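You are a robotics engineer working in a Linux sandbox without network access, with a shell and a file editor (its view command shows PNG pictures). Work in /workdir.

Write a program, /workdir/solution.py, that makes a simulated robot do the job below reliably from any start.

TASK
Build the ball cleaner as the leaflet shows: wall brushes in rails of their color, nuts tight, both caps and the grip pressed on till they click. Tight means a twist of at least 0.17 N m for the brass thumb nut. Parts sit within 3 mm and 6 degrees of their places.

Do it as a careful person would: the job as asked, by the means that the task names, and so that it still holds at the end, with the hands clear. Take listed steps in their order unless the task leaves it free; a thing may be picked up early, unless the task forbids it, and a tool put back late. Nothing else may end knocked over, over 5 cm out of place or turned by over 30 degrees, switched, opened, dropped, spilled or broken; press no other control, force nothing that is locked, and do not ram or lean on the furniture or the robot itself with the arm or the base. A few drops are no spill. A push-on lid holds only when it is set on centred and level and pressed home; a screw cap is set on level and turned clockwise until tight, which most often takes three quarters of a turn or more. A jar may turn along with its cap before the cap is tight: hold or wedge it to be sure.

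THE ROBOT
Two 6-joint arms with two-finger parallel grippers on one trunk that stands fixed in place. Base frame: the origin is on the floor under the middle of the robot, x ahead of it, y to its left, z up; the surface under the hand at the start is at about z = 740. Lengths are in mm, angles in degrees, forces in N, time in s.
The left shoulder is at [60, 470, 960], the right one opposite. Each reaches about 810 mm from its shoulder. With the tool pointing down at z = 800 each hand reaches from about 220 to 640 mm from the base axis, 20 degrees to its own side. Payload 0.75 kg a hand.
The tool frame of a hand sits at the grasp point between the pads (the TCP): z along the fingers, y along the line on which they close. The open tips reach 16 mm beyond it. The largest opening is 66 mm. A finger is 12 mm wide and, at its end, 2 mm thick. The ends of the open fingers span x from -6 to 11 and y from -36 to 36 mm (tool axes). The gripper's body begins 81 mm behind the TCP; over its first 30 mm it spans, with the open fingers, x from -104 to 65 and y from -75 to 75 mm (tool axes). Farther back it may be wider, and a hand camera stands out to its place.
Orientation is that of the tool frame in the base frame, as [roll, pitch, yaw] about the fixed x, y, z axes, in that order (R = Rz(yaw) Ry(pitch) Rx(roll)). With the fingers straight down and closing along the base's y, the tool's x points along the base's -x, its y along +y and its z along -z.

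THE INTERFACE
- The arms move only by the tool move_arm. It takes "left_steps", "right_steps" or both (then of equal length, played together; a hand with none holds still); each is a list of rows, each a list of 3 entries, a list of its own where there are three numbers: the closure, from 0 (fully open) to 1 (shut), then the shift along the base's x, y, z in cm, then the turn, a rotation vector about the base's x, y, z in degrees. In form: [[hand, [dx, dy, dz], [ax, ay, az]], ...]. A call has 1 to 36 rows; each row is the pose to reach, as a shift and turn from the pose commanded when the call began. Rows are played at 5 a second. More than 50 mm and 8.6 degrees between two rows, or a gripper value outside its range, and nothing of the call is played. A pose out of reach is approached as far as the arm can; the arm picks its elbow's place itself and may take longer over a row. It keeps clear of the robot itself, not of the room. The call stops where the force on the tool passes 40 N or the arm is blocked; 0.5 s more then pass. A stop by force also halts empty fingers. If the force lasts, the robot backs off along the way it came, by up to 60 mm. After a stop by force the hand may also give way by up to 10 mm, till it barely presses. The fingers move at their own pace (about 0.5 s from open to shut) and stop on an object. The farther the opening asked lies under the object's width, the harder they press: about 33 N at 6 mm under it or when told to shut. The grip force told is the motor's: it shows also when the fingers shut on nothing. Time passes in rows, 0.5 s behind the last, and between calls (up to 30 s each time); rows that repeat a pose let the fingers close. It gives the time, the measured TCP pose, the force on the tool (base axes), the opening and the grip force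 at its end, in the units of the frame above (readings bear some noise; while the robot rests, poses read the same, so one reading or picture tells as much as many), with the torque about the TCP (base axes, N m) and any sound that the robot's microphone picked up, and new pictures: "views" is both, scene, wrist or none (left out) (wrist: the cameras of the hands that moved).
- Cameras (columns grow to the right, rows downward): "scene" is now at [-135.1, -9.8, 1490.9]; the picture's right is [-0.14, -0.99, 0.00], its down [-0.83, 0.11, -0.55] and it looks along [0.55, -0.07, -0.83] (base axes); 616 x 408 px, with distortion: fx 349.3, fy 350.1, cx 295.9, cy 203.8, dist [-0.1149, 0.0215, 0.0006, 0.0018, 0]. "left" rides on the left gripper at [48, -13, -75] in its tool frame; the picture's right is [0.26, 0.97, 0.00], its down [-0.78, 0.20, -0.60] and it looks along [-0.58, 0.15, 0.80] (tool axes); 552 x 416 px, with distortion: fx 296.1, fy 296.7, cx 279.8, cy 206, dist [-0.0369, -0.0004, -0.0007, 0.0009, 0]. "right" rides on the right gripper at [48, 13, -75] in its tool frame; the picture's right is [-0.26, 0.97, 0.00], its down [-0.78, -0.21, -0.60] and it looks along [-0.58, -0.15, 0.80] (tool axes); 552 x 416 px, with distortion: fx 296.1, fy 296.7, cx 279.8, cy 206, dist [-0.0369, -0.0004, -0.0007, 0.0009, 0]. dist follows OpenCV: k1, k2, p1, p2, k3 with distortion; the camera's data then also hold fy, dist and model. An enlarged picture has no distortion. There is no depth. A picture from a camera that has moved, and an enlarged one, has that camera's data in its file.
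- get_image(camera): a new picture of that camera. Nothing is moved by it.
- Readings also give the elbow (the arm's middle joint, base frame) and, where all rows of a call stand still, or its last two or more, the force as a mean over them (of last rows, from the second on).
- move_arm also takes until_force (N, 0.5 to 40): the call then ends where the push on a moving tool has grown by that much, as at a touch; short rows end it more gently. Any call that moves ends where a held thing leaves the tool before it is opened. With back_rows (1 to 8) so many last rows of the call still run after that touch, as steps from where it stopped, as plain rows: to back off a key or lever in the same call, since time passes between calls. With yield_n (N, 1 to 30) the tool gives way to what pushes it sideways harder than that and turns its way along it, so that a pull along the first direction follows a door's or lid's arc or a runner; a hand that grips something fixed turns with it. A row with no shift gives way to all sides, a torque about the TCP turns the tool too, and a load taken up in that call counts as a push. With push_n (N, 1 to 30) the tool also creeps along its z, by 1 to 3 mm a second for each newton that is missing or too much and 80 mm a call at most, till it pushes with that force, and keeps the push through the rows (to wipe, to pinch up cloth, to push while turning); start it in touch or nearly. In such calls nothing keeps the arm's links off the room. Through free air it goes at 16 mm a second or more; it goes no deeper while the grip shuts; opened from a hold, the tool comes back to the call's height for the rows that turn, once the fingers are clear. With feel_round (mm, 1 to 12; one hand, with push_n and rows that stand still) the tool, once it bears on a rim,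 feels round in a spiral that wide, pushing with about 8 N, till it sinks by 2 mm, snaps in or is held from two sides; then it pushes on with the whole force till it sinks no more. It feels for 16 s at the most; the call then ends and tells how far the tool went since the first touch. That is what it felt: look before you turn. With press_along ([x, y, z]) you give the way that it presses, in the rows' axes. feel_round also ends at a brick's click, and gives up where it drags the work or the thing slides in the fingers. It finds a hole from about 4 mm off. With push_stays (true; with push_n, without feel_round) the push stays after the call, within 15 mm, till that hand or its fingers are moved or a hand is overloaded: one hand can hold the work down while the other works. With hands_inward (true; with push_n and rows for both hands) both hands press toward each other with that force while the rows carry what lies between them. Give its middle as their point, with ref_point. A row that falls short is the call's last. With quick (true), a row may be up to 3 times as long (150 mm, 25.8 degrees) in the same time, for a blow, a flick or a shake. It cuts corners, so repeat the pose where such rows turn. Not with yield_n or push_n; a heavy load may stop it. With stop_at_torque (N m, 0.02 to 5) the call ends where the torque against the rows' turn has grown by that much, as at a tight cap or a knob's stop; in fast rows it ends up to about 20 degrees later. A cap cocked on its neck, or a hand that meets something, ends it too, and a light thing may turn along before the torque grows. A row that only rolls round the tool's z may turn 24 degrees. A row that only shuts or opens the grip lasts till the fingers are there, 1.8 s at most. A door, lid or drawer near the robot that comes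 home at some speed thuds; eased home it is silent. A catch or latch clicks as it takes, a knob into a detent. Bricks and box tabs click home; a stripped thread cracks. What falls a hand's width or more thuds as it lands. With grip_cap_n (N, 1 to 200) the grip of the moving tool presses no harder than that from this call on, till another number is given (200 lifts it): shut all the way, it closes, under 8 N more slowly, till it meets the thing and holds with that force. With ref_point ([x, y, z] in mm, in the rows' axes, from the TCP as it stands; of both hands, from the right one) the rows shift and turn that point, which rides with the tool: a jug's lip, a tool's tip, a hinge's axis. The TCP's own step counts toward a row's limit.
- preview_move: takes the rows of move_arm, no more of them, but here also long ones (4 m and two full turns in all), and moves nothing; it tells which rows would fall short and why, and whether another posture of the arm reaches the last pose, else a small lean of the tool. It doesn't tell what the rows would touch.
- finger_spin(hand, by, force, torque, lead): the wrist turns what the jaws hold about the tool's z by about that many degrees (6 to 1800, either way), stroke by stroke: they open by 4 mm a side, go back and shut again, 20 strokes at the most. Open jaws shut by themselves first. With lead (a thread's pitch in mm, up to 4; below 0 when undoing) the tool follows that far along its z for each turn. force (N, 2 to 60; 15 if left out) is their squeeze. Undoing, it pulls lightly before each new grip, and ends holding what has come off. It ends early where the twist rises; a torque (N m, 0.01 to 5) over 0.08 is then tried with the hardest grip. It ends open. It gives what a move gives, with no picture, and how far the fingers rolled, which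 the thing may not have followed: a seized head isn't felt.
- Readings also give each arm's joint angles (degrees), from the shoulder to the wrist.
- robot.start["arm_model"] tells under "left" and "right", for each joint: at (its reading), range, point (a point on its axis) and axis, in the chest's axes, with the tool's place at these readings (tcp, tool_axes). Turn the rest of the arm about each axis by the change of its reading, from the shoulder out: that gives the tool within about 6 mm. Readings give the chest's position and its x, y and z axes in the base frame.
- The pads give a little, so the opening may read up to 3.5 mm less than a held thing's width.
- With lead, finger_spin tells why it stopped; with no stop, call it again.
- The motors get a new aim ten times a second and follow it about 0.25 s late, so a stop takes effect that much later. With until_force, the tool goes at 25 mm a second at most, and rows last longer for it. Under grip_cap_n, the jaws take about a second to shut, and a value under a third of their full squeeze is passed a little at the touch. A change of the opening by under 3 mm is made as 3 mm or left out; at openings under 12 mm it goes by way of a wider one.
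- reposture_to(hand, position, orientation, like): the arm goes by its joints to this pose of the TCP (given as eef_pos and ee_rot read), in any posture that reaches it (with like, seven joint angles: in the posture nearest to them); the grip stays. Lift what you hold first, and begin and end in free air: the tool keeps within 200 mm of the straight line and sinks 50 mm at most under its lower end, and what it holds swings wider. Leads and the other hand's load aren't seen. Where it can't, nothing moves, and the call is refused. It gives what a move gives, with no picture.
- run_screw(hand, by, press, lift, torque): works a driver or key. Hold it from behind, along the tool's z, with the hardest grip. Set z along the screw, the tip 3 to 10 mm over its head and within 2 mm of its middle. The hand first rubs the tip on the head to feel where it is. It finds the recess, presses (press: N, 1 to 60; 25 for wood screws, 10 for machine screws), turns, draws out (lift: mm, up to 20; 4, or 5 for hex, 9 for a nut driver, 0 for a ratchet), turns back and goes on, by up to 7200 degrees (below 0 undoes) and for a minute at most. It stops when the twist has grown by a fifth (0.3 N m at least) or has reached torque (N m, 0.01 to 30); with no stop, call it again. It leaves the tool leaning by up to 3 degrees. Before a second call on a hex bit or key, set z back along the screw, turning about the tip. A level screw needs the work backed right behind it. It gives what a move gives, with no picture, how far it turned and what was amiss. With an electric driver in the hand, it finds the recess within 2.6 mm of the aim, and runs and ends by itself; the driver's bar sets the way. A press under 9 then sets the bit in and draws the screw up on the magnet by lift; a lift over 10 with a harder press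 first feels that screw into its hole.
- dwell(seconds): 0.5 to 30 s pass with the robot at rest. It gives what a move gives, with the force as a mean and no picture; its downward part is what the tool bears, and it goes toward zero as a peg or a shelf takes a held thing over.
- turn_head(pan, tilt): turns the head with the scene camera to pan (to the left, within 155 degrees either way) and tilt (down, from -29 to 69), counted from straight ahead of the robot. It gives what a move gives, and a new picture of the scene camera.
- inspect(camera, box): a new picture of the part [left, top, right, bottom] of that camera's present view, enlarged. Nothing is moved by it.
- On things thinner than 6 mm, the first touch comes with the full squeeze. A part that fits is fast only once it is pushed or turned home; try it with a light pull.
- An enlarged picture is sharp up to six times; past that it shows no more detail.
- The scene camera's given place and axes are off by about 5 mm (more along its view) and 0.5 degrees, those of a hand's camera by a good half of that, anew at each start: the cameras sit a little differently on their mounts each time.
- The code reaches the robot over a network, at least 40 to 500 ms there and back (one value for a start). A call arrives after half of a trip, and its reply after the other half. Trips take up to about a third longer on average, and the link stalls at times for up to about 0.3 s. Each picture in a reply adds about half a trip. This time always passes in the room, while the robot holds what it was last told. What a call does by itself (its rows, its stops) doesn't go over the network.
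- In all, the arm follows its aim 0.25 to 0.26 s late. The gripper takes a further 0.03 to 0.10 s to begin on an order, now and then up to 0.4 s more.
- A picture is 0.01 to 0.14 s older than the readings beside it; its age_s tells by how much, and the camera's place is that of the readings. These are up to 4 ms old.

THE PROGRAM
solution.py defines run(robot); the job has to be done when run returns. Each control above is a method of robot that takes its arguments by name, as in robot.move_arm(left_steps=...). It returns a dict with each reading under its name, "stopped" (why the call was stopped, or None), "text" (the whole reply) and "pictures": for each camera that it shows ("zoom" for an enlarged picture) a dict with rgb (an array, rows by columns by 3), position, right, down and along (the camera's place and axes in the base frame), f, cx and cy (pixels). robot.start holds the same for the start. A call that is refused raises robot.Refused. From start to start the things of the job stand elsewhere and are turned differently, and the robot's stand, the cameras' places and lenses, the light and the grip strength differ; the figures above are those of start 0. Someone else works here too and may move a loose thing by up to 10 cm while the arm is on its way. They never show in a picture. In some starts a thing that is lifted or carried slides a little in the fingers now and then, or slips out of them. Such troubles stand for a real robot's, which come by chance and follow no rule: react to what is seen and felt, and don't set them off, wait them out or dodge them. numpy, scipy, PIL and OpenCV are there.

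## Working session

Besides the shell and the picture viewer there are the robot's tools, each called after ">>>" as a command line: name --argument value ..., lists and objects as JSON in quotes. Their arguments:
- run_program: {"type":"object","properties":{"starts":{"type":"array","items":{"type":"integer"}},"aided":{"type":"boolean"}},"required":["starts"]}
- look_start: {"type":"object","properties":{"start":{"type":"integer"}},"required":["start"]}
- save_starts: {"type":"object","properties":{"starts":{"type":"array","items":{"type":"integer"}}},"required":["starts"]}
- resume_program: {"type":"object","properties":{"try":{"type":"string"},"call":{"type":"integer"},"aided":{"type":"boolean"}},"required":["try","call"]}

Start 0 reads:
time: 0.0
left_eef_pos: [386.1, 157.7, 969.8]
left_ee_rot: [179.2, -0.9, 179.9]
left_force: [-0.2, 0.5, 0.5]
left_torque: [-0.01, -0.04, -0.04]
left_grip_width: 65.9
left_gripper_force: 0.0
left_joint angles: [43.7, 20.4, 0.0, 79.4, 0.1, 81.5, 43.5]
left_elbow: [176.2, 359.0, 1221.1]
right_eef_pos: [329.1, -127.7, 1039.2]
right_ee_rot: [-179.1, -0.8, -179.7]
right_force: [-0.3, 0.3, 0.2]
right_torque: [-0.05, 0.01, 0.01]
right_grip_width: 65.9
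right_gripper_force: 0.1
right_joint angles: [51.8, 16.0, 0.0, 72.7, 0.0, 92.5, 51.5]
right_elbow: [145.9, -359.9, 1232.2]
chest position: [-0.0, 0.0, 960.2]
chest axes: [[1.0, 0.0, 0.0], [0.0, 1.0, 0.0], [0.0, 0.0, 1.0]]
head pan, tilt: [-7.8, 56.4]
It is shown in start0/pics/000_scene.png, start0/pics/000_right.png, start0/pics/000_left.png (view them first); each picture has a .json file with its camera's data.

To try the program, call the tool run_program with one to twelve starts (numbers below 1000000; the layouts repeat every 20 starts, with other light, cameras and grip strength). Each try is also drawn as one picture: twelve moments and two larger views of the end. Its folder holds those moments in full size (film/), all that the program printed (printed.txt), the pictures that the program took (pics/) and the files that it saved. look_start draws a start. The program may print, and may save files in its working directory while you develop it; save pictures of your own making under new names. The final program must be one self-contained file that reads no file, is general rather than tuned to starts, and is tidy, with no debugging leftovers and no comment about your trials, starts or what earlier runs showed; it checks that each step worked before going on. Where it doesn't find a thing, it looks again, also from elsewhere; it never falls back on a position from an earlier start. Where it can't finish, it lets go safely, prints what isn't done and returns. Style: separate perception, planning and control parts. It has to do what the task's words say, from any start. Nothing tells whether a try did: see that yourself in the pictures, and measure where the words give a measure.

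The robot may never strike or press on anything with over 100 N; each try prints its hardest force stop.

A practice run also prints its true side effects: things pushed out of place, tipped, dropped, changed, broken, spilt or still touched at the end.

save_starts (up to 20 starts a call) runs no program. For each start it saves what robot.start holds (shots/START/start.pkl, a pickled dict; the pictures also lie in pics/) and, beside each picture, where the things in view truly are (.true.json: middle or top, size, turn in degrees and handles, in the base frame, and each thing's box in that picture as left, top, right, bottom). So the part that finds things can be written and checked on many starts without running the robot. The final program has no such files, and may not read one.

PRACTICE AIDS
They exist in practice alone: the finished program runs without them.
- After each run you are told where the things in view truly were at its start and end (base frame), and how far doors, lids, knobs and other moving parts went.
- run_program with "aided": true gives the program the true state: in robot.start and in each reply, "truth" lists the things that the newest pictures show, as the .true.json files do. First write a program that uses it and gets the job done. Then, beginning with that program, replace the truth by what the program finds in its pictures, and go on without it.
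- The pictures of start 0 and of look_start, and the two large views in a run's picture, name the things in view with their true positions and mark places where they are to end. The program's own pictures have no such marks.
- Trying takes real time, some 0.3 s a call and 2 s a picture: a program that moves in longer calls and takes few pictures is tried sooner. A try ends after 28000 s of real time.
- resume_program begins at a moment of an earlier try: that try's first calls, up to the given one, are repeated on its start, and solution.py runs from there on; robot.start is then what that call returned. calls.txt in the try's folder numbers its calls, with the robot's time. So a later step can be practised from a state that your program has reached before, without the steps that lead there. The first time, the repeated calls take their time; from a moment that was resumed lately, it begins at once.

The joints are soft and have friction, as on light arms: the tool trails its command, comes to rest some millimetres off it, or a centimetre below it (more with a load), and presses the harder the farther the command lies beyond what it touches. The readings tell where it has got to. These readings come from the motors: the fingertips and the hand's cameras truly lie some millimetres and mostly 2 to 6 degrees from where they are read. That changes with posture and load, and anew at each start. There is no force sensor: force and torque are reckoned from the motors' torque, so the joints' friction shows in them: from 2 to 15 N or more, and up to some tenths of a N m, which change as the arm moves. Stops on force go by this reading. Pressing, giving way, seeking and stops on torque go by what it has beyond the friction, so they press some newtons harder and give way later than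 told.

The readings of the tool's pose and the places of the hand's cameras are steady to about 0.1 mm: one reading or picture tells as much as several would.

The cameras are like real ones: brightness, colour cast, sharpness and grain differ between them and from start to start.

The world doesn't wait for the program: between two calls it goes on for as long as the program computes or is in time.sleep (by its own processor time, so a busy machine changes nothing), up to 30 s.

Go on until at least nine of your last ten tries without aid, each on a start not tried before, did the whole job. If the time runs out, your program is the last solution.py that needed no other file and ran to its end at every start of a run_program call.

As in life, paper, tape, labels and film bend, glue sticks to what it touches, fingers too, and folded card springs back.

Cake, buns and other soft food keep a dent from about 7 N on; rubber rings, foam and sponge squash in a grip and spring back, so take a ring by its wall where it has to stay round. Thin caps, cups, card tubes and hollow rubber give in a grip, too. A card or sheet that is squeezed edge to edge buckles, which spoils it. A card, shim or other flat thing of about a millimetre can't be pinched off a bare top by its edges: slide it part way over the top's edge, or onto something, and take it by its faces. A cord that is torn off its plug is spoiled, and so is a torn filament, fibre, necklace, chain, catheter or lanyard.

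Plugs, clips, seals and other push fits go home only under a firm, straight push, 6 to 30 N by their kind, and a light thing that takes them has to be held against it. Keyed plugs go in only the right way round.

```bash
cd /workdir; ls -laR . | head -50; cat start0/pics/*.json; nproc; free -g; python3 -c "import cv2, scipy, numpy; print(cv2.__version__, scipy.__version__, numpy.__version__)"
```

```text
.:
total 16
drwxr-xr-x  4 agent agent 4096 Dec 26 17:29 .
drwxr-xr-x 22 root  root  4096 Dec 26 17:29 ..
drwxr-xr-x  2 agent agent 4096 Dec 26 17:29 pics
drwxr-xr-x  3 agent agent 4096 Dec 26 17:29 start0

./pics:
total 8
drwxr-xr-x 2 agent agent 4096 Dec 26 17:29 .
drwxr-xr-x 4 agent agent 4096 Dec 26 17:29 ..

./start0:
total 12
drwxr-xr-x 3 agent agent 4096 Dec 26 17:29 .
drwxr-xr-x 4 agent agent 4096 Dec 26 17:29 ..
drwxr-xr-x 2 agent agent 4096 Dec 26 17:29 pics

./start0/pics:
total 992
drwxr-xr-x 2 agent agent   4096 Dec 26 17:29 .
drwxr-xr-x 3 agent agent   4096 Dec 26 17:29 ..
-rw-r--r-- 1 agent agent    274 Jan  1  1970 000_left.json
-rw-r--r-- 1 agent agent 302900 Jan  1  1970 000_left.png
-rw-r--r-- 1 agent agent    278 Jan  1  1970 000_right.json
-rw-r--r-- 1 agent agent 350129 Jan  1  1970 000_right.png
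-rw-r--r-- 1 agent agent    274 Jan  1  1970 000_scene.json
-rw-r--r-- 1 agent agent 337211 Jan  1  1970 000_scene.png
{"position": [339.3, 143.0, 1044.6], "right": [-0.2538, 0.9671, 0.0179], "down": [0.7863, 0.1954, 0.5862], "along": [0.5634, 0.1629, -0.81], "f": 296.1, "cx": 279.8, "cy": 206.0, "fy": 296.7, "dist": [-0.0369, -0.0004, -0.0007, 0.0009, 0], "model": "radial", "age_s": 0.017}{"position": [282.4, -113.5, 1113.9], "right": [0.2506, 0.9679, -0.0193], "down": [0.785, -0.1915, 0.5891], "along": [0.5665, -0.1629, -0.8078], "f": 296.1, "cx": 279.8, "cy": 206.0, "fy": 296.7, "dist": [-0.0369, -0.0004, -0.0007, 0.0009, 0], "model": "radial", "age_s": 0.027}{"position": [-135.1, -9.8, 1490.9], "right": [-0.1352, -0.9908, 0.0], "down": [-0.8255, 0.1127, -0.553], "along": [0.5479, -0.0748, -0.8332], "f": 349.3, "cx": 295.9, "cy": 203.8, "fy": 350.1, "dist": [-0.1149, 0.0215, 0.0006, 0.0018, 0], "model": "radial", "age_s": 0.017}2
               total        used        free      shared  buff/cache   available
Mem:               3           0           3           0           0           3
Swap:              0           0           0
4.12.0 1.16.1 2.3.5
```

View /workdir/start0/pics/000_scene.png

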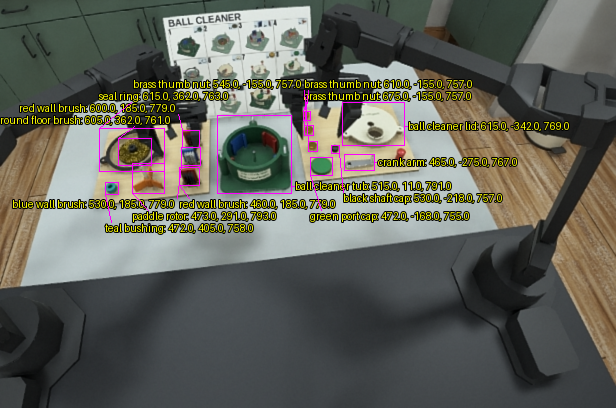

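View /workdir/start0/pics/000_right.png

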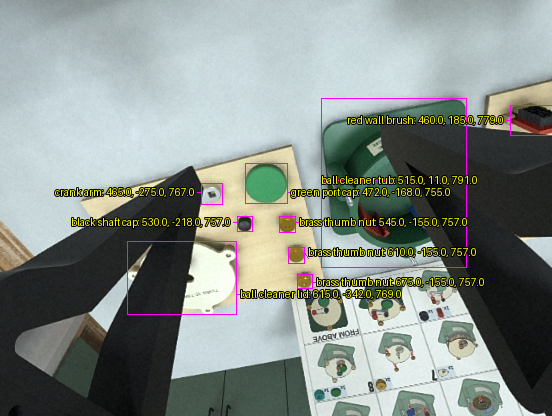

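View /workdir/start0/pics/000_left.png

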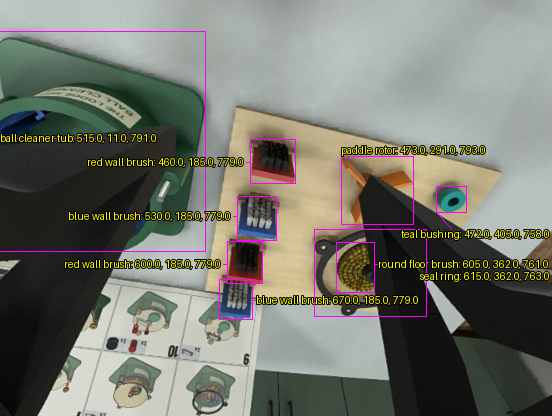

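>>> save_starts --starts '[0,1,2,3,4,5,6,7,8,9,10,11,12,13,14,15,16,17,18,19]'

```text
shots/0: start.pkl, pics/000_scene.true.json, pics/000_right.true.json, pics/000_left.true.json
shots/1: start.pkl, pics/000_scene.true.json, pics/000_right.true.json, pics/000_left.true.json
shots/2: start.pkl, pics/000_scene.true.json, pics/000_right.true.json, pics/000_left.true.json
shots/3: start.pkl, pics/000_scene.true.json, pics/000_right.true.json, pics/000_left.true.json
shots/4: start.pkl, pics/000_scene.true.json, pics/000_right.true.json, pics/000_left.true.json
shots/5: start.pkl, pics/000_scene.true.json, pics/000_right.true.json, pics/000_left.true.json
shots/6: start.pkl, pics/000_scene.true.json, pics/000_right.true.json, pics/000_left.true.json
shots/7: start.pkl, pics/000_scene.true.json, pics/000_right.true.json, pics/000_left.true.json
shots/8: start.pkl, pics/000_scene.true.json, pics/000_right.true.json, pics/000_left.true.json
shots/9: start.pkl, pics/000_scene.true.json, pics/000_right.true.json, pics/000_left.true.json
shots/10: start.pkl, pics/000_scene.true.json, pics/000_right.true.json, pics/000_left.true.json
shots/11: start.pkl, pics/000_scene.true.json, pics/000_right.true.json, pics/000_left.true.json
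shots/12: start.pkl, pics/000_scene.true.json, pics/000_right.true.json, pics/000_left.true.json
shots/13: start.pkl, pics/000_scene.true.json, pics/000_right.true.json, pics/000_left.true.json
shots/14: start.pkl, pics/000_scene.true.json, pics/000_right.true.json, pics/000_left.true.json
shots/15: start.pkl, pics/000_scene.true.json, pics/000_right.true.json, pics/000_left.true.json
shots/16: start.pkl, pics/000_scene.true.json, pics/000_right.true.json, pics/000_left.true.json
shots/17: start.pkl, pics/000_scene.true.json, pics/000_right.true.json, pics/000_left.true.json
shots/18: start.pkl, pics/000_scene.true.json, pics/000_right.true.json, pics/000_left.true.json
shots/19: start.pkl, pics/000_scene.true.json, pics/000_right.true.json, pics/000_left.true.json
```

```bash
cd /workdir; cat > solution.py <<'EOF'
import numpy as np, pickle
def run(robot):
    s = robot.start
    print({k:(v if k not in('pictures','text') else '...') for k,v in s.items()})
    print(s['text'])
    r = robot.turn_head(pan=0, tilt=40)
    print(r['text'])
    print({k:v for k,v in r['pictures']['scene'].items() if k!='rgb'})
    for box in ([150,60,400,260],[180,90,280,170],[270,90,370,170],[180,150,280,230],[270,150,370,230]):
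        r = robot.inspect(camera='scene', box=box)
        print(r['text'])
        print({k:(v if k!='rgb' else v.shape) for k,v in r['pictures']['zoom'].items()})
EOF
```

```text
(no output)
```

>>> run_program --starts '[0]' --aided true

```text
start 0: the program ran to its end; ended at 4 s after 6 calls; force stops 0; side effects: none; picture: runs/002_start0/film.png
truly, at the start (base frame, mm): ball cleaner tub middle [515.0, 11.0, 791.0], turned -94.0 degrees; round floor brush middle [605.0, 362.0, 761.0], turned -90.0 degrees; red wall brush middle [460.0, 185.0, 779.0], turned -90.0 degrees; red wall brush middle [600.0, 185.0, 779.0], turned -90.0 degrees; blue wall brush middle [530.0, 185.0, 779.0], turned -90.0 degrees; blue wall brush middle [670.0, 185.0, 779.0], turned -90.0 degrees; paddle rotor middle [473.0, 291.0, 793.0], turned -30.0 degrees; seal ring middle [615.0, 362.0, 763.0], turned -90.0 degrees; teal bushing middle [472.0, 405.0, 758.0], turned -90.0 degrees; ball cleaner lid middle [615.0, -342.0, 769.0], turned -90.0 degrees; crank arm middle [465.0, -275.0, 767.0], turned -90.0 degrees; brass thumb nut middle [675.0, -155.0, 757.0], turned -90.0 degrees; brass thumb nut middle [610.0, -155.0, 757.0], turned -90.0 degrees; brass thumb nut middle [545.0, -155.0, 757.0], turned -90.0 degrees; green port cap middle [472.0, -168.0, 755.0], turned -90.0 degrees; black shaft cap middle [530.0, -218.0, 757.0], turned -90.0 degrees
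truly, at the end (base frame, mm): ball cleaner tub middle [515.0, 11.0, 791.0], turned -94.0 degrees; round floor brush middle [605.0, 362.0, 761.0], turned -90.0 degrees; red wall brush middle [460.0, 185.0, 779.0], turned -90.0 degrees; red wall brush middle [600.0, 185.0, 779.0], turned -90.0 degrees; blue wall brush middle [530.0, 185.0, 779.0], turned -90.0 degrees; blue wall brush middle [670.0, 185.0, 779.0], turned -90.0 degrees; paddle rotor middle [473.0, 291.0, 793.0], turned -30.0 degrees; seal ring middle [615.0, 362.0, 763.0], turned -90.0 degrees; teal bushing middle [472.0, 405.0, 758.0], turned -90.0 degrees; ball cleaner lid middle [615.0, -342.0, 769.0], turned -90.0 degrees; crank arm middle [465.0, -275.0, 767.0], turned -90.0 degrees; brass thumb nut middle [675.0, -155.0, 757.0], turned -90.0 degrees; brass thumb nut middle [610.0, -155.0, 757.0], turned -90.0 degrees; brass thumb nut middle [545.0, -155.0, 757.0], turned -90.0 degrees; green port cap middle [472.0, -168.0, 755.0], turned -90.0 degrees; black shaft cap middle [530.0, -218.0, 757.0], turned -90.0 degrees
rip_width: 65.9
left_gripper_force: 0.1
left_joint angles: [43.7, 20.4, 0.0, 79.4, 0.2, 81.5, 43.5]
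left_elbow: [176.2, 359.0, 1221.1]
right_eef_pos: [328.7, -128.2, 1039.3]
right_ee_rot: [-178.9, -0.9, -179.7]
right_force: [-2.4, -2.6, -1.8]
right_torque: [0.07, -0.06, 0.03]
right_grip_width: 65.9
right_gripper_force: 0.1
right_joint angles: [51.8, 16.0, 0.0, 72.7, 0.0, 92.8, 51.5]
right_elbow: [145.9, -359.9, 1232.2]
chest position: [-0.0, 0.0, 960.2]
chest axes: [[1.0, 0.0, 0.0], [0.0, 1.0, 0.0], [0.0, 0.0, 1.0]]
head pan, tilt: [0.0, 39.9]
{'position': array([-119.2,    0. , 1514.1]), 'right': array([ 2.e-04, -1.e+00,  0.e+00]), 'down': array([-6.417e-01, -1.000e-04, -7.670e-01]), 'along': array([ 7.670e-01,  1.000e-04, -6.417e-01]), 'f': 349.3, 'cx': 295.9, 'cy': 203.8, 'fy': 350.1, 'dist': array([-0.1149,  0.0215,  0.0006,  0.0018,  0.    ]), 'model': 'radial', 'age_s': 0.039}
1.98 times; it has an f, cx and cy of its own
{'position': array([-119.2,    0. , 1514.1]), 'right': array([ 2.e-04, -1.e+00,  0.e+00]), 'down': array([-6.416e-01, -1.000e-04, -7.670e-01]), 'along': array([ 7.670e-01,  2.000e-04, -6.416e-01]), 'f': 692.0, 'cx': 353.1, 'cy': 296.8, 'age_s': 0.048, 'rgb': (411, 616, 3)}
4.95 times; it has an f, cx and cy of its own
{'position': array([-119.2,    0. , 1514.1]), 'right': array([ 2.e-04, -1.e+00,  0.e+00]), 'down': array([-6.416e-01, -1.000e-04, -7.670e-01]), 'along': array([ 7.670e-01,  2.000e-04, -6.416e-01]), 'f': 1729.2, 'cx': 642.3, 'cy': 577.7, 'age_s': 0.047, 'rgb': (411, 616, 3)}
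5.02 times; it has an f, cx and cy of its own
{'position': array([-119.2,    0. , 1514.1]), 'right': array([ 2.e-04, -1.e+00,  0.e+00]), 'down': array([-6.416e-01, -1.000e-04, -7.670e-01]), 'along': array([ 7.670e-01,  2.000e-04, -6.416e-01]), 'f': 1753.4, 'cx': 185.2, 'cy': 580.0, 'age_s': 0.024, 'rgb': (411, 616, 3)}
5.06 times; it has an f, cx and cy of its own
{'position': array([-119.2,    0. , 1514.1]), 'right': array([ 2.e-04, -1.e+00,  0.e+00]), 'down': array([-6.416e-01, -1.000e-04, -7.670e-01]), 'along': array([ 7.670e-01,  2.000e-04, -6.416e-01]), 'f': 1767.7, 'cx': 646.6, 'cy': 276.2, 'age_s': 0.046, 'rgb': (411, 616, 3)}
5.11 times; it has an f, cx and cy of its own
{'position': array([-119.2,    0. , 1514.1]), 'right': array([ 2.e-04, -1.e+00,  0.e+00]), 'down': array([-6.416e-01, -1.000e-04, -7.670e-01]), 'along': array([ 7.670e-01,  2.000e-04, -6.416e-01]), 'f': 1784.5, 'cx': 184.0, 'cy': 276.5, 'age_s': 0.046, 'rgb': (411, 616, 3)}
```

```bash
cd /workdir; ls -R runs | head -50; head -c 6000 runs/002_start0/printed.txt; cat shots/0/pics/000_scene.true.json
```

```text
runs:
002_start0

runs/002_start0:
calls.txt
film
film.png
pics
printed.txt
solution.py

runs/002_start0/film:
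00_0s.png
01_0s.png
02_0s.png
03_1s.png
04_1s.png
05_1s.png
06_1s.png
07_1s.png
08_1s.png
09_4s.png
10_4s.png
11_4s.png

runs/002_start0/pics:
000_left.json
000_left.png
000_right.json
000_right.png
000_scene.json
000_scene.png
001_scene.json
001_scene.png
002_zoom.json
002_zoom.png
003_zoom.json
003_zoom.png
004_zoom.json
004_zoom.png
005_zoom.json
005_zoom.png
006_zoom.json
006_zoom.png
{'stopped': None, 'text': '...', 'time': 0.0, 'left_eef_pos': [386.1, 157.7, 969.8], 'left_ee_rot': [179.2, -0.9, 179.9], 'left_force': [-0.2, 0.5, 0.5], 'left_torque': [-0.01, -0.04, -0.04], 'left_grip_width': 65.9, 'left_gripper_force': 0.0, 'left_joint angles': [43.7, 20.4, 0.0, 79.4, 0.1, 81.5, 43.5], 'left_elbow': [176.2, 359.0, 1221.1], 'right_eef_pos': [329.1, -127.7, 1039.2], 'right_ee_rot': [-179.1, -0.8, -179.7], 'right_force': [-0.3, 0.3, 0.2], 'right_torque': [-0.05, 0.01, 0.01], 'right_grip_width': 65.9, 'right_gripper_force': 0.1, 'right_joint angles': [51.8, 16.0, 0.0, 72.7, 0.0, 92.5, 51.5], 'right_elbow': [145.9, -359.9, 1232.2], 'chest position': [-0.0, 0.0, 960.2], 'chest axes': [[1.0, 0.0, 0.0], [0.0, 1.0, 0.0], [0.0, 0.0, 1.0]], 'head pan, tilt': [-7.8, 56.4], 'truth': [{'name': 'ball cleaner tub', 'centre': [515.0, 11.0, 791.0], 'size': [190.0, 194.0, 103.0], 'yaw': -94.0, 'tilt': 0, 'foot_top_z': [740.0, 843.0]}, {'name': 'round floor brush', 'centre': [605.0, 362.0, 761.0], 'size': [94.0, 94.0, 24.0], 'yaw': -90.0, 'tilt': 0, 'foot_top_z': [749.0, 773.0]}, {'name': 'red wall brush', 'centre': [460.0, 185.0, 779.0], 'size': [40.0, 16.0, 60.0], 'yaw': -90.0, 'tilt': 0, 'foot_top_z': [749.0, 809.0]}, {'name': 'red wall brush', 'centre': [600.0, 185.0, 779.0], 'size': [40.0, 16.0, 60.0], 'yaw': -90.0, 'tilt': 0, 'foot_top_z': [749.0, 809.0]}, {'name': 'blue wall brush',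 'centre': [530.0, 185.0, 779.0], 'size': [40.0, 16.0, 60.0], 'yaw': -90.0, 'tilt': 0, 'foot_top_z': [749.0, 809.0]}, {'name': 'blue wall brush', 'centre': [670.0, 185.0, 779.0], 'size': [40.0, 16.0, 60.0], 'yaw': -90.0, 'tilt': 0, 'foot_top_z': [749.0, 809.0]}, {'name': 'paddle rotor', 'centre': [473.0, 291.0, 793.0], 'size': [78.0, 68.0, 88.0], 'yaw': -30.0, 'tilt': 0, 'foot_top_z': [749.0, 837.0]}, {'name': 'seal ring', 'centre': [615.0, 362.0, 763.0], 'size': [188.0, 178.0, 5.0], 'yaw': -90.0, 'tilt': 0, 'foot_top_z': [761.0, 766.0]}, {'name': 'teal bushing', 'centre': [472.0, 405.0, 758.0], 'size': [30.0, 30.0, 19.0], 'yaw': -90.0, 'tilt': 0, 'foot_top_z': [749.0, 768.0]}, {'name': 'ball cleaner lid', 'centre': [615.0, -342.0, 769.0], 'size': [188.0, 178.0, 17.0], 'yaw': -90.0, 'tilt': 0, 'foot_top_z': [761.0, 778.0]}, {'name': 'crank arm', 'centre': [465.0, -275.0, 767.0], 'size': [83.0, 24.0, 36.0], 'yaw': -90.0, 'tilt': 0, 'foot_top_z': [749.0, 785.0]}, {'name': 'brass thumb nut', 'centre': [675.0, -155.0, 757.0], 'size': [25.0, 25.0, 17.0], 'yaw': -90.0, 'tilt': 0, 'foot_top_z': [749.0, 766.0]}, {'name': 'brass thumb nut', 'centre': [610.0, -155.0, 757.0], 'size': [25.0, 25.0, 17.0], 'yaw': -90.0, 'tilt': 0, 'foot_top_z': [749.0, 766.0]}, {'name': 'brass thumb nut', 'centre': [545.0, -155.0, 757.0], 'size': [25.0, 25.0, 17.0], 'yaw': -90.0, 'tilt': 0, 'foot_top_z': [749.0, 766.0]}, {'name': 'green port cap', 'centre': [472.0, -168.0, 755.0], 'size': [58.0, 58.0, 13.0], 'yaw': -90.0, 'tilt': 0, 'foot_top_z': [749.0, 762.0]}, {'name': 'black shaft cap', 'centre': [530.0, -218.0, 757.0], 'size': [21.0, 21.0, 16.0], 'yaw': -90.0, 'tilt': 0, 'foot_top_z': [749.0, 764.0]}], 'pictures': '...', 'arm_model': {'left': {'at': [43.73, 20.37, 0.0, 79.43, 0.1, 81.48, 43.52],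 'range': [[-175.0, 175.0], [-104.0, 70.0], [0.0, 0.0], [2.0, 178.0], [-175.0, 175.0], [-105.0, 126.0], [-175.0, 175.0]], 'point': [[60.0, 470.0, -48.0], [60.0, 470.0, 0.0], [60.0, 470.0, 0.0], [175.8, 359.2, 260.5], [318.2, 223.0, 226.5], [389.4, 154.9, 209.4], [387.6, 156.3, 104.7]], 'axis': [[0.0, 0.0, -1.0], [0.6913, 0.7226, 0.0], [0.0, 0.0, 0.0], [0.6913, 0.7226, 0.0], [-0.712, 0.6812, 0.1702], [0.6911, 0.7228, -0.0017], [0.0173, -0.0142, 0.9997]], 'slides': [False, False, False, False, False, False, False], 'tcp': [386.0, 157.7, 9.7], 'tool_axes': [[-0.9999, 0.0026, 0.0166], [0.0028, 0.9999, 0.0142], [-0.0165, 0.0142, -0.9998]]}, 'right': {'at': [51.82, 15.96, 0.0, 72.74, 0.04, 92.53, 51.49], 'range': [[-175.0, 175.0], [-104.0, 70.0], [0.0, 0.0], [2.0, 178.0], [-175.0, 175.0], [-105.0, 126.0], [-175.0, 175.0]], 'point': [[60.0, -470.0, -48.0], [60.0, -470.0, 0.0], [60.0, -470.0, 0.0], [146.4, -360.2, 272.1], [270.0, -203.0, 276.6], [331.8, -124.4, 278.8], [330.3, -126.1, 174.1]], 'axis': [[0.0, 0.0, 1.0], [-0.786, 0.6182, 0.0], [0.0, 0.0, 0.0], [-0.786, 0.6182, 0.0], [0.618, 0.7858, 0.0226], [-0.786, 0.6182, 0.0007], [-0.0139, -0.0166, -0.9998]], 'slides': [False, False, False, False, False, False, False], 'tcp': [329.1, -127.7, 79.1], 'tool_axes': [[-0.9999, -0.0048, 0.0132], [-0.005, 0.9999, -0.0165], [-0.0131, -0.0166, -0.9998]]}}}
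time: 0.0
left_eef_pos: [386.1, 157.7, 969.8]
left_ee_rot: [179.2, -0.9, 179.9]
left_force: [-0.2, 0.5, 0.5]
left_torque: [-0.01, -0.04, -0.04]
left_grip_width: 65.9
left_gripper_force: 0.0
left_joint angles: [43.7, 20.4, 0.0, 79.4, 0.1, 81.5, 43.5]
left_elbow: [176.2, 359.0, 1221.1]
right_eef_pos: [329.1, -127.7, 1039.2]
right_ee_rot: [-179.1, -0.8, -179.7]
right_force: [-0.3, 0.3, 0.2]
right_torque: [-0.05, 0.01, 0.01]
right_grip_width: 65.9
right_gripper_force: 0.1
right_joint angles: [51.8, 16.0, 0.0, 72.7, 0.0, 92.5, 51.5]
right_elbow: [145.9, -359.9, 1232.2]
chest position: [-0.0, 0.0, 960.2]
chest axes: [[1.0, 0.0, 0.0], [0.0, 1.0, 0.0], [0.0, 0.0, 1.0]]
head pan, tilt: [-7.8, 56.4]
time: 1.4
left_eef_pos: [385.9, 157.5, 969.9]
left_ee_rot: [179.3, -1.0, 179.9]
left_force: [-0.8, 0.0, -0.5]
left_torque: [0.02, -0.06, 0.03]
left_grip_width: 65.9
left_gripper_force: 0.1
left_joint angles: [43.7, 20.4, 0.0, 79.4, 0.2, 81.5, 43.5]
left_elbow: [176.2, 359.0, 1221.1]
right_eef_pos: [328.7, -128.2, 1039.3]
right_ee_rot: [-178.9, -0.9, -179.7]
right_force: [-2.4, -2.6, -1.8]
right_torque: [0.07, -0.06, 0.03]
right_grip_width: 65.9
right_gripper_force: 0.1
right_joint angles: [51.8, 16.0, 0.0, 72.7, 0.0, 92.8, 51.5]
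right_elbow: [145.9, -359.9, 1232.2]
chest position: [-0.0, 0.0, 960.2]
chest axes: [[1.0, 0.0, 0.0], [0.0, 1.0, 0.0], [0.0, 0.0, 1.0]]
head pan, tilt: [0.0, 39.9]
{'position': array([-119.2,{"time_s": 0.0, "things": [{"name": "ball cleaner tub", "centre": [515.0, 11.0, 791.0], "size": [190.0, 194.0, 103.0], "yaw": -94.0, "tilt": 0, "foot_top_z": [740.0, 843.0], "box": [217, 115, 291, 193]}, {"name": "round floor brush", "centre": [605.0, 362.0, 761.0], "size": [94.0, 94.0, 24.0], "yaw": -90.0, "tilt": 0, "foot_top_z": [749.0, 773.0], "box": [118, 138, 151, 165]}, {"name": "red wall brush", "centre": [460.0, 185.0, 779.0], "size": [40.0, 16.0, 60.0], "yaw": -90.0, "tilt": 0, "foot_top_z": [749.0, 809.0], "box": [179, 167, 199, 185]}, {"name": "red wall brush", "centre": [600.0, 185.0, 779.0], "size": [40.0, 16.0, 60.0], "yaw": -90.0, "tilt": 0, "foot_top_z": [749.0, 809.0], "box": [182, 130, 199, 147]}, {"name": "blue wall brush", "centre": [530.0, 185.0, 779.0], "size": [40.0, 16.0, 60.0], "yaw": -90.0, "tilt": 0, "foot_top_z": [749.0, 809.0], "box": [181, 147, 200, 165]}, {"name": "blue wall brush", "centre": [670.0, 185.0, 779.0], "size": [40.0, 16.0, 60.0], "yaw": -90.0, "tilt": 0, "foot_top_z": [749.0, 809.0]}, {"name": "paddle rotor", "centre": [473.0, 291.0, 793.0], "size": [78.0, 68.0, 88.0], "yaw": -30.0, "tilt": 0, "foot_top_z": [749.0, 837.0], "box": [132, 163, 164, 193]}, {"name": "seal ring", "centre": [615.0, 362.0, 763.0], "size": [188.0, 178.0, 5.0], "yaw": -90.0, "tilt": 0, "foot_top_z": [761.0, 766.0], "box": [99, 128, 164, 171]}, {"name": "teal bushing", "centre": [472.0, 405.0, 758.0], "size": [30.0, 30.0, 19.0], "yaw": -90.0, "tilt": 0, "foot_top_z": [749.0, 768.0], "box": [105, 182, 118, 194]}, {"name": "ball cleaner lid", "centre": [615.0, -342.0,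 769.0], "size": [188.0, 178.0, 17.0], "yaw": -90.0, "tilt": 0, "foot_top_z": [761.0, 778.0], "box": [342, 102, 404, 145]}, {"name": "crank arm", "centre": [465.0, -275.0, 767.0], "size": [83.0, 24.0, 36.0], "yaw": -90.0, "tilt": 0, "foot_top_z": [749.0, 785.0], "box": [344, 154, 374, 170]}, {"name": "brass thumb nut", "centre": [675.0, -155.0, 757.0], "size": [25.0, 25.0, 17.0], "yaw": -90.0, "tilt": 0, "foot_top_z": [749.0, 766.0], "box": [303, 111, 310, 120]}, {"name": "brass thumb nut", "centre": [610.0, -155.0, 757.0], "size": [25.0, 25.0, 17.0], "yaw": -90.0, "tilt": 0, "foot_top_z": [749.0, 766.0], "box": [304, 125, 313, 135]}, {"name": "brass thumb nut", "centre": [545.0, -155.0, 757.0], "size": [25.0, 25.0, 17.0], "yaw": -90.0, "tilt": 0, "foot_top_z": [749.0, 766.0], "box": [308, 141, 317, 151]}, {"name": "green port cap", "centre": [472.0, -168.0, 755.0], "size": [58.0, 58.0, 13.0], "yaw": -90.0, "tilt": 0, "foot_top_z": [749.0, 762.0], "box": [310, 157, 332, 175]}, {"name": "black shaft cap", "centre": [530.0, -218.0, 757.0], "size": [21.0, 21.0, 16.0], "yaw": -90.0, "tilt": 0, "foot_top_z": [749.0, 764.0], "box": [331, 145, 339, 153]}]}
```

View /workdir/runs/002_start0/pics/001_scene.png

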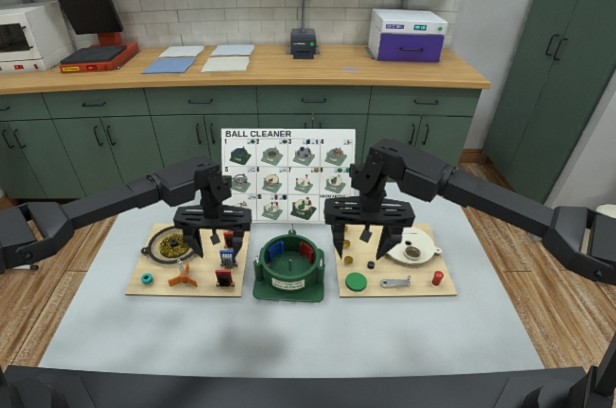

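View /workdir/runs/002_start0/pics/002_zoom.png

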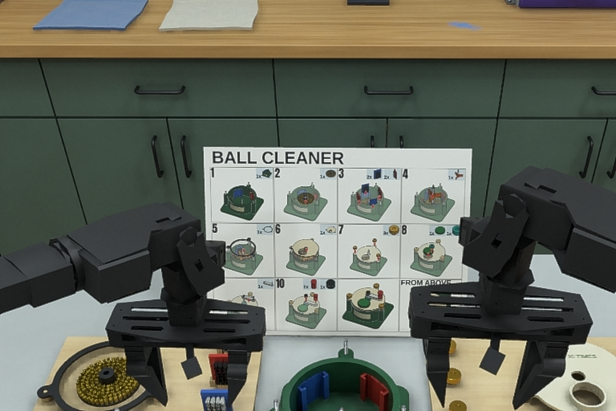

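View /workdir/runs/002_start0/film.png

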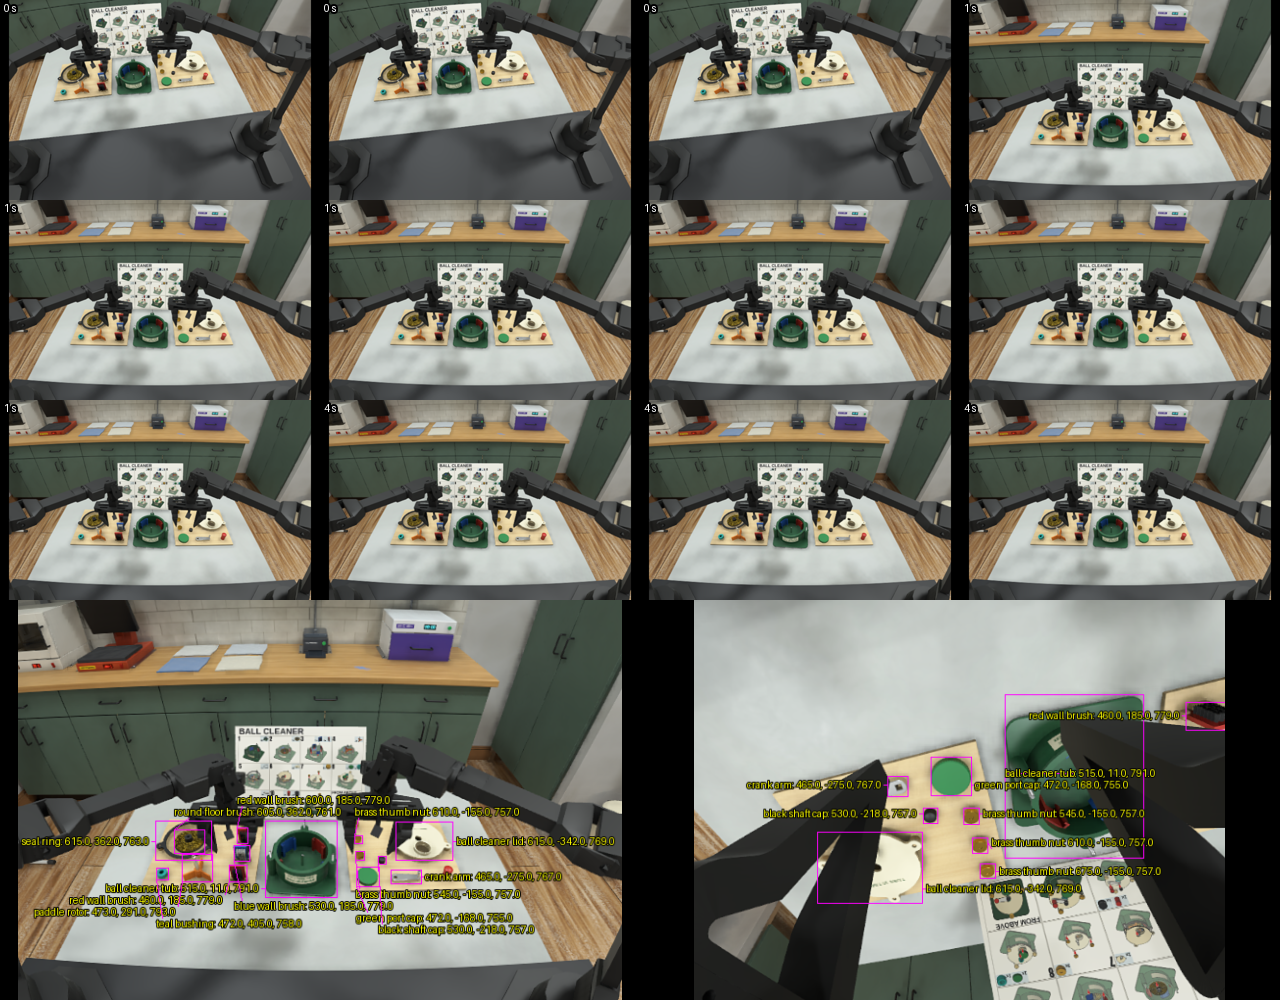

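```bash
cd /workdir; cat > tool_layouts.py <<'EOF'
import json,pickle,glob
for s in range(20):
    d={}
    L=[]
    for c in('scene','left','right'):
        for t in json.load(open(f'shots/{s}/pics/000_{c}.true.json'))['things']:
            k=(t['name'],tuple(t['centre']))
            if k not in d: d[k]=t
    st=pickle.load(open(f'shots/{s}/start.pkl','rb'))
    print('---',s,st['left_eef_pos'],st['right_eef_pos'],st['head pan, tilt'],st['chest position'], st['arm_model']['left']['point'][1])
    print('; '.join(f"{k[0].replace('ball cleaner ','').replace(' wall brush','W').replace('brass thumb ','')} {[int(x) for x in k[1]]} {t['yaw']:.0f}" for k,t in sorted(d.items())))
EOF
python3 tool_layouts.py
```

```text
--- 0 [386.1, 157.7, 969.8] [329.1, -127.7, 1039.2] [-7.8, 56.4] [-0.0, 0.0, 960.2] [60.0, 470.0, 0.0]
lid [615, -342, 769] -90; tub [515, 11, 791] -94; black shaft cap [530, -218, 757] -90; blueW [530, 185, 779] -90; blueW [670, 185, 779] -90; nut [545, -155, 757] -90; nut [610, -155, 757] -90; nut [675, -155, 757] -90; crank arm [465, -275, 767] -90; green port cap [472, -168, 755] -90; paddle rotor [473, 291, 793] -30; redW [460, 185, 779] -90; redW [600, 185, 779] -90; round floor brush [605, 362, 761] -90; seal ring [615, 362, 763] -90; teal bushing [472, 405, 758] -90
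--- 1 [339.5, 98.3, 1042.4] [413.4, -253.1, 1031.7] [-11.0, 45.8] [0.1, 0.0, 960.0] [60.0, 470.0, 0.0]
lid [615, -342, 769] -90; tub [493, 20, 791] -96; black shaft cap [530, -218, 757] -90; blueW [530, 185, 779] -90; blueW [670, 185, 779] -90; nut [545, -155, 757] -90; nut [610, -155, 757] -90; nut [675, -155, 757] -90; crank arm [465, -275, 767] -90; green port cap [472, -168, 755] -90; paddle rotor [473, 291, 793] -30; redW [460, 185, 779] -90; redW [600, 185, 779] -90; round floor brush [605, 362, 761] -90; seal ring [615, 362, 763] -90; teal bushing [472, 405, 758] -90
--- 2 [376.7, 180.0, 1001.3] [320.8, -148.3, 1035.9] [5.8, 47.6] [0.2, -0.0, 960.2] [60.0, 470.0, 0.0]
lid [615, -342, 769] -90; tub [500, -2, 791] -90; black shaft cap [530, -218, 757] -90; blueW [518, 194, 779] -89; blueW [658, 198, 779] -89; nut [545, -155, 757] -90; nut [610, -155, 757] -90; nut [675, -155, 757] -90; crank arm [465, -275, 767] -90; green port cap [472, -168, 755] -90; paddle rotor [459, 299, 793] -29; redW [448, 192, 779] -89; redW [588, 196, 779] -89; round floor brush [589, 373, 761] -89; seal ring [599, 373, 763] -89; teal bushing [455, 412, 758] -89
--- 3 [381.9, 169.2, 969.8] [373.9, -185.6, 1003.9] [5.6, 46.1] [0.2, -0.1, 960.0] [60.0, 470.0, 0.0]
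lid [615, -342, 769] -90; tub [478, 12, 791] -92; black shaft cap [530, -218, 757] -90; blueW [528, 186, 779] -90; blueW [668, 186, 779] -90; nut [545, -155, 757] -90; nut [610, -155, 757] -90; nut [675, -155, 757] -90; crank arm [465, -275, 767] -90; green port cap [472, -168, 755] -90; paddle rotor [471, 292, 793] -30; redW [458, 186, 779] -90; redW [598, 186, 779] -90; round floor brush [602, 363, 761] -90; seal ring [613, 363, 763] -90; teal bushing [469, 406, 758] -90
--- 4 [383.3, 164.8, 969.8] [362.8, -206.1, 1039.4] [5.1, 55.9] [0.1, -0.0, 959.9] [60.0, 470.0, 0.0]
lid [615, -342, 769] -90; tub [488, -1, 791] -93; black shaft cap [530, -218, 757] -90; blueW [521, 171, 779] -91; blueW [661, 170, 779] -91; nut [545, -155, 757] -90; nut [610, -155, 757] -90; nut [675, -155, 757] -90; crank arm [465, -274, 767] -90; green port cap [472, -168, 755] -90; paddle rotor [465, 278, 793] -31; redW [451, 172, 779] -91; redW [591, 170, 779] -91; round floor brush [598, 347, 761] -91; seal ring [608, 347, 763] -91; teal bushing [465, 392, 758] -91
--- 5 [274.1, 93.8, 1074.6] [317.4, -154.7, 1059.6] [3.6, 43.5] [0.1, -0.1, 959.9] [60.0, 470.0, 0.0]
lid [615, -342, 769] -90; tub [509, -1, 791] -93; black shaft cap [530, -218, 757] -90; blueW [530, 185, 779] -90; blueW [670, 185, 779] -90; nut [545, -155, 757] -90; nut [610, -155, 757] -90; nut [675, -155, 757] -90; crank arm [465, -275, 767] -90; green port cap [472, -168, 755] -90; paddle rotor [473, 291, 793] -30; redW [460, 185, 779] -90; redW [600, 185, 779] -90; round floor brush [605, 362, 761] -90; seal ring [615, 362, 763] -90; teal bushing [472, 405, 758] -90
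--- 6 [338.4, 102.2, 1013.7] [301.2, -185.9, 1080.4] [-3.4, 56.1] [0.1, 0.1, 960.0] [60.0, 470.0, 0.0]
lid [615, -342, 769] -90; tub [519, 9, 791] -90; black shaft cap [530, -218, 757] -90; blueW [530, 185, 779] -90; blueW [670, 185, 779] -90; nut [545, -155, 757] -90; nut [610, -155, 757] -90; nut [675, -155, 757] -90; crank arm [465, -275, 767] -90; green port cap [472, -168, 755] -90; paddle rotor [473, 291, 793] -30; redW [460, 185, 779] -90; redW [600, 185, 779] -90; round floor brush [605, 362, 761] -90; seal ring [615, 362, 763] -90; teal bushing [472, 405, 758] -90
--- 7 [274.3, 93.0, 1060.5] [311.0, -731.1, 1008.1] [-4.5, 51.9] [0.1, 0.0, 960.0] [60.0, 470.0, 0.0]
lid [615, -342, 769] -90; tub [519, 3, 791] -82; black shaft cap [530, -218, 757] -90; blueW [530, 185, 779] -90; blueW [670, 185, 779] -90; nut [545, -155, 757] -90; nut [610, -155, 757] -90; nut [675, -155, 757] -90; crank arm [465, -275, 767] -90; green port cap [472, -168, 755] -90; paddle rotor [473, 291, 793] -30; redW [460, 185, 779] -90; redW [600, 185, 779] -90; round floor brush [605, 362, 761] -90; seal ring [615, 362, 763] -90; teal bushing [472, 405, 758] -90
--- 8 [273.7, 95.0, 1077.5] [312.7, -731.7, 1079.6] [5.9, 43.9] [0.1, -0.0, 960.1] [60.0, 470.0, 0.0]
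lid [615, -342, 769] -90; tub [530, 9, 791] -89; black shaft cap [530, -218, 757] -90; blueW [530, 185, 779] -90; blueW [670, 185, 779] -90; nut [545, -155, 757] -90; nut [610, -155, 757] -90; nut [675, -155, 757] -90; crank arm [465, -275, 767] -90; green port cap [472, -168, 755] -90; paddle rotor [473, 291, 793] -30; redW [460, 185, 779] -90; redW [600, 185, 779] -90; round floor brush [605, 362, 761] -90; seal ring [615, 362, 763] -90; teal bushing [472, 405, 758] -90
--- 9 [278.7, 79.0, 1060.3] [367.5, -197.0, 992.0] [8.1, 58.8] [-0.1, 0.1, 960.0] [60.0, 470.0, 0.0]
lid [615, -342, 769] -90; tub [479, 21, 791] -90; black shaft cap [530, -218, 757] -90; blueW [530, 185, 779] -90; blueW [670, 185, 779] -90; nut [545, -155, 757] -90; nut [610, -155, 757] -90; nut [675, -155, 757] -90; crank arm [465, -275, 767] -90; green port cap [472, -168, 755] -90; paddle rotor [473, 291, 793] -30; redW [460, 185, 779] -90; redW [600, 185, 779] -90; round floor brush [605, 362, 761] -90; seal ring [615, 362, 763] -90; teal bushing [472, 405, 758] -90
--- 10 [341.3, 91.0, 1015.7] [404.1, -227.7, 1006.2] [7.0, 53.2] [-0.1, -0.1, 959.9] [60.0, 470.0, 0.0]
lid [615, -342, 769] -90; tub [543, 1, 791] -87; black shaft cap [530, -218, 757] -90; blueW [517, 172, 779] -92; blueW [657, 168, 779] -92; nut [545, -155, 757] -90; nut [610, -155, 757] -90; nut [675, -155, 757] -90; crank arm [465, -275, 767] -90; green port cap [472, -168, 755] -90; paddle rotor [463, 280, 793] -32; redW [447, 174, 779] -92; redW [587, 170, 779] -92; round floor brush [598, 347, 761] -92; seal ring [608, 347, 763] -92; teal bushing [466, 394, 758] -92
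--- 11 [261.3, 125.0, 1083.6] [363.1, -205.8, 1018.5] [10.0, 48.0] [0.1, -0.1, 960.0] [60.0, 470.0, 0.0]
lid [615, -342, 769] -90; tub [531, -4, 791] -91; black shaft cap [530, -218, 757] -90; blueW [518, 195, 779] -89; blueW [658, 198, 779] -89; nut [545, -155, 757] -90; nut [610, -155, 757] -90; nut [675, -155, 757] -90; crank arm [465, -274, 767] -90; green port cap [472, -168, 755] -90; paddle rotor [459, 300, 793] -29; redW [448, 193, 779] -89; redW [588, 196, 779] -89; round floor brush [589, 373, 761] -89; seal ring [599, 373, 763] -89; teal bushing [455, 414, 758] -89
--- 12 [342.4, 86.9, 968.9] [374.5, -239.5, 1016.6] [-10.4, 40.2] [0.3, -0.1, 960.0] [60.0, 470.0, 0.0]
lid [615, -342, 769] -90; tub [482, 1, 791] -85; black shaft cap [530, -218, 757] -90; blueW [524, 176, 779] -89; blueW [664, 179, 779] -89; nut [545, -155, 757] -90; nut [610, -155, 757] -90; nut [675, -155, 757] -90; crank arm [465, -275, 767] -90; green port cap [472, -168, 755] -90; paddle rotor [464, 281, 793] -29; redW [454, 174, 779] -89; redW [594, 178, 779] -89; round floor brush [595, 355, 761] -89; seal ring [605, 355, 763] -89; teal bushing [461, 394, 758] -89
--- 13 [383.9, 163.0, 969.7] [372.4, -187.4, 997.9] [0.4, 40.8] [-0.1, 0.0, 960.0] [60.0, 470.0, 0.0]
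lid [615, -342, 769] -90; tub [507, 3, 791] -86; black shaft cap [530, -218, 757] -90; blueW [521, 180, 779] -88; blueW [661, 184, 779] -88; nut [545, -155, 757] -90; nut [610, -155, 757] -90; nut [675, -155, 757] -90; crank arm [465, -275, 767] -90; green port cap [472, -168, 755] -90; paddle rotor [461, 285, 793] -28; redW [451, 178, 779] -88; redW [591, 182, 779] -88; round floor brush [591, 359, 761] -88; seal ring [601, 359, 763] -88; teal bushing [456, 398, 758] -88
--- 14 [272.2, 100.0, 1076.5] [312.2, -165.5, 1051.4] [-5.9, 36.0] [-0.1, 0.0, 959.9] [60.0, 470.0, 0.0]
lid [615, -342, 769] -90; tub [529, 18, 791] -94; black shaft cap [530, -218, 757] -90; blueW [525, 197, 779] -90; blueW [665, 196, 779] -90; nut [545, -155, 757] -90; nut [610, -155, 757] -90; nut [675, -155, 757] -90; crank arm [465, -274, 767] -90; green port cap [472, -168, 755] -90; paddle rotor [468, 303, 793] -30; redW [455, 197, 779] -90; redW [595, 197, 779] -90; round floor brush [600, 374, 761] -90; seal ring [611, 373, 763] -90; teal bushing [468, 417, 758] -90
--- 15 [320.6, 150.6, 1032.8] [316.9, -156.9, 1026.2] [11.4, 57.4] [-0.1, 0.2, 960.0] [60.0, 470.0, 0.0]
lid [615, -342, 769] -90; tub [488, 14, 791] -90; black shaft cap [530, -218, 757] -90; blueW [525, 197, 779] -89; blueW [665, 198, 779] -89; nut [545, -155, 757] -90; nut [610, -155, 757] -90; nut [675, -155, 757] -90; crank arm [465, -275, 767] -90; green port cap [472, -168, 755] -90; paddle rotor [466, 302, 793] -29; redW [455, 196, 779] -89; redW [595, 198, 779] -89; round floor brush [597, 375, 761] -89; seal ring [608, 375, 763] -89; teal bushing [464, 416, 758] -89
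--- 16 [341.0, 91.9, 994.0] [316.2, -158.0, 1085.9] [8.2, 39.5] [-0.0, 0.0, 960.0] [60.0, 470.0, 0.0]
lid [615, -342, 769] -90; tub [501, 27, 791] -89; black shaft cap [530, -218, 757] -90; blueW [526, 185, 779] -89; blueW [666, 186, 779] -89; nut [545, -155, 757] -90; nut [610, -155, 757] -90; nut [675, -155, 757] -90; crank arm [465, -274, 767] -90; green port cap [472, -168, 755] -90; paddle rotor [468, 290, 793] -29; redW [456, 184, 779] -89; redW [596, 185, 779] -89; round floor brush [599, 362, 761] -89; seal ring [610, 362, 763] -89; teal bushing [466, 404, 758] -89
--- 17 [385.4, 161.1, 969.7] [306.1, -177.3, 1072.4] [4.4, 42.8] [0.1, -0.2, 960.1] [60.0, 470.0, 0.0]
lid [615, -342, 769] -90; tub [509, 8, 791] -85; black shaft cap [530, -218, 757] -90; blueW [527, 183, 779] -90; blueW [667, 184, 779] -90; nut [545, -155, 757] -90; nut [610, -155, 757] -90; nut [675, -155, 757] -90; crank arm [465, -275, 767] -90; green port cap [472, -168, 755] -90; paddle rotor [470, 290, 793] -30; redW [457, 183, 779] -90; redW [597, 184, 779] -90; round floor brush [601, 361, 761] -90; seal ring [612, 360, 763] -90; teal bushing [468, 403, 758] -90
--- 18 [340.9, 696.6, 968.6] [313.4, -163.5, 1081.3] [3.4, 56.8] [-0.0, 0.0, 959.9] [60.0, 470.0, 0.0]
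lid [615, -342, 769] -90; tub [539, -2, 791] -94; black shaft cap [530, -218, 757] -90; blueW [522, 166, 779] -91; blueW [662, 163, 779] -91; nut [545, -155, 757] -90; nut [610, -155, 757] -90; nut [675, -155, 757] -90; crank arm [465, -274, 767] -90; green port cap [472, -168, 755] -90; paddle rotor [466, 273, 793] -31; redW [452, 167, 779] -91; redW [592, 165, 779] -91; round floor brush [599, 341, 761] -91; seal ring [609, 341, 763] -91; teal bushing [467, 386, 758] -91
--- 19 [270.0, 104.8, 1059.3] [311.3, -730.3, 982.0] [3.3, 47.0] [-0.1, -0.0, 960.1] [60.0, 470.0, 0.0]
lid [615, -342, 769] -90; tub [535, 7, 791] -81; black shaft cap [530, -218, 757] -90; blueW [530, 185, 779] -90; blueW [670, 185, 779] -90; nut [545, -155, 757] -90; nut [610, -155, 757] -90; nut [675, -155, 757] -90; crank arm [465, -275, 767] -90; green port cap [472, -168, 755] -90; paddle rotor [473, 291, 793] -30; redW [460, 185, 779] -90; redW [600, 185, 779] -90; round floor brush [605, 362, 761] -90; seal ring [615, 362, 763] -90; teal bushing [472, 405, 758] -90
```

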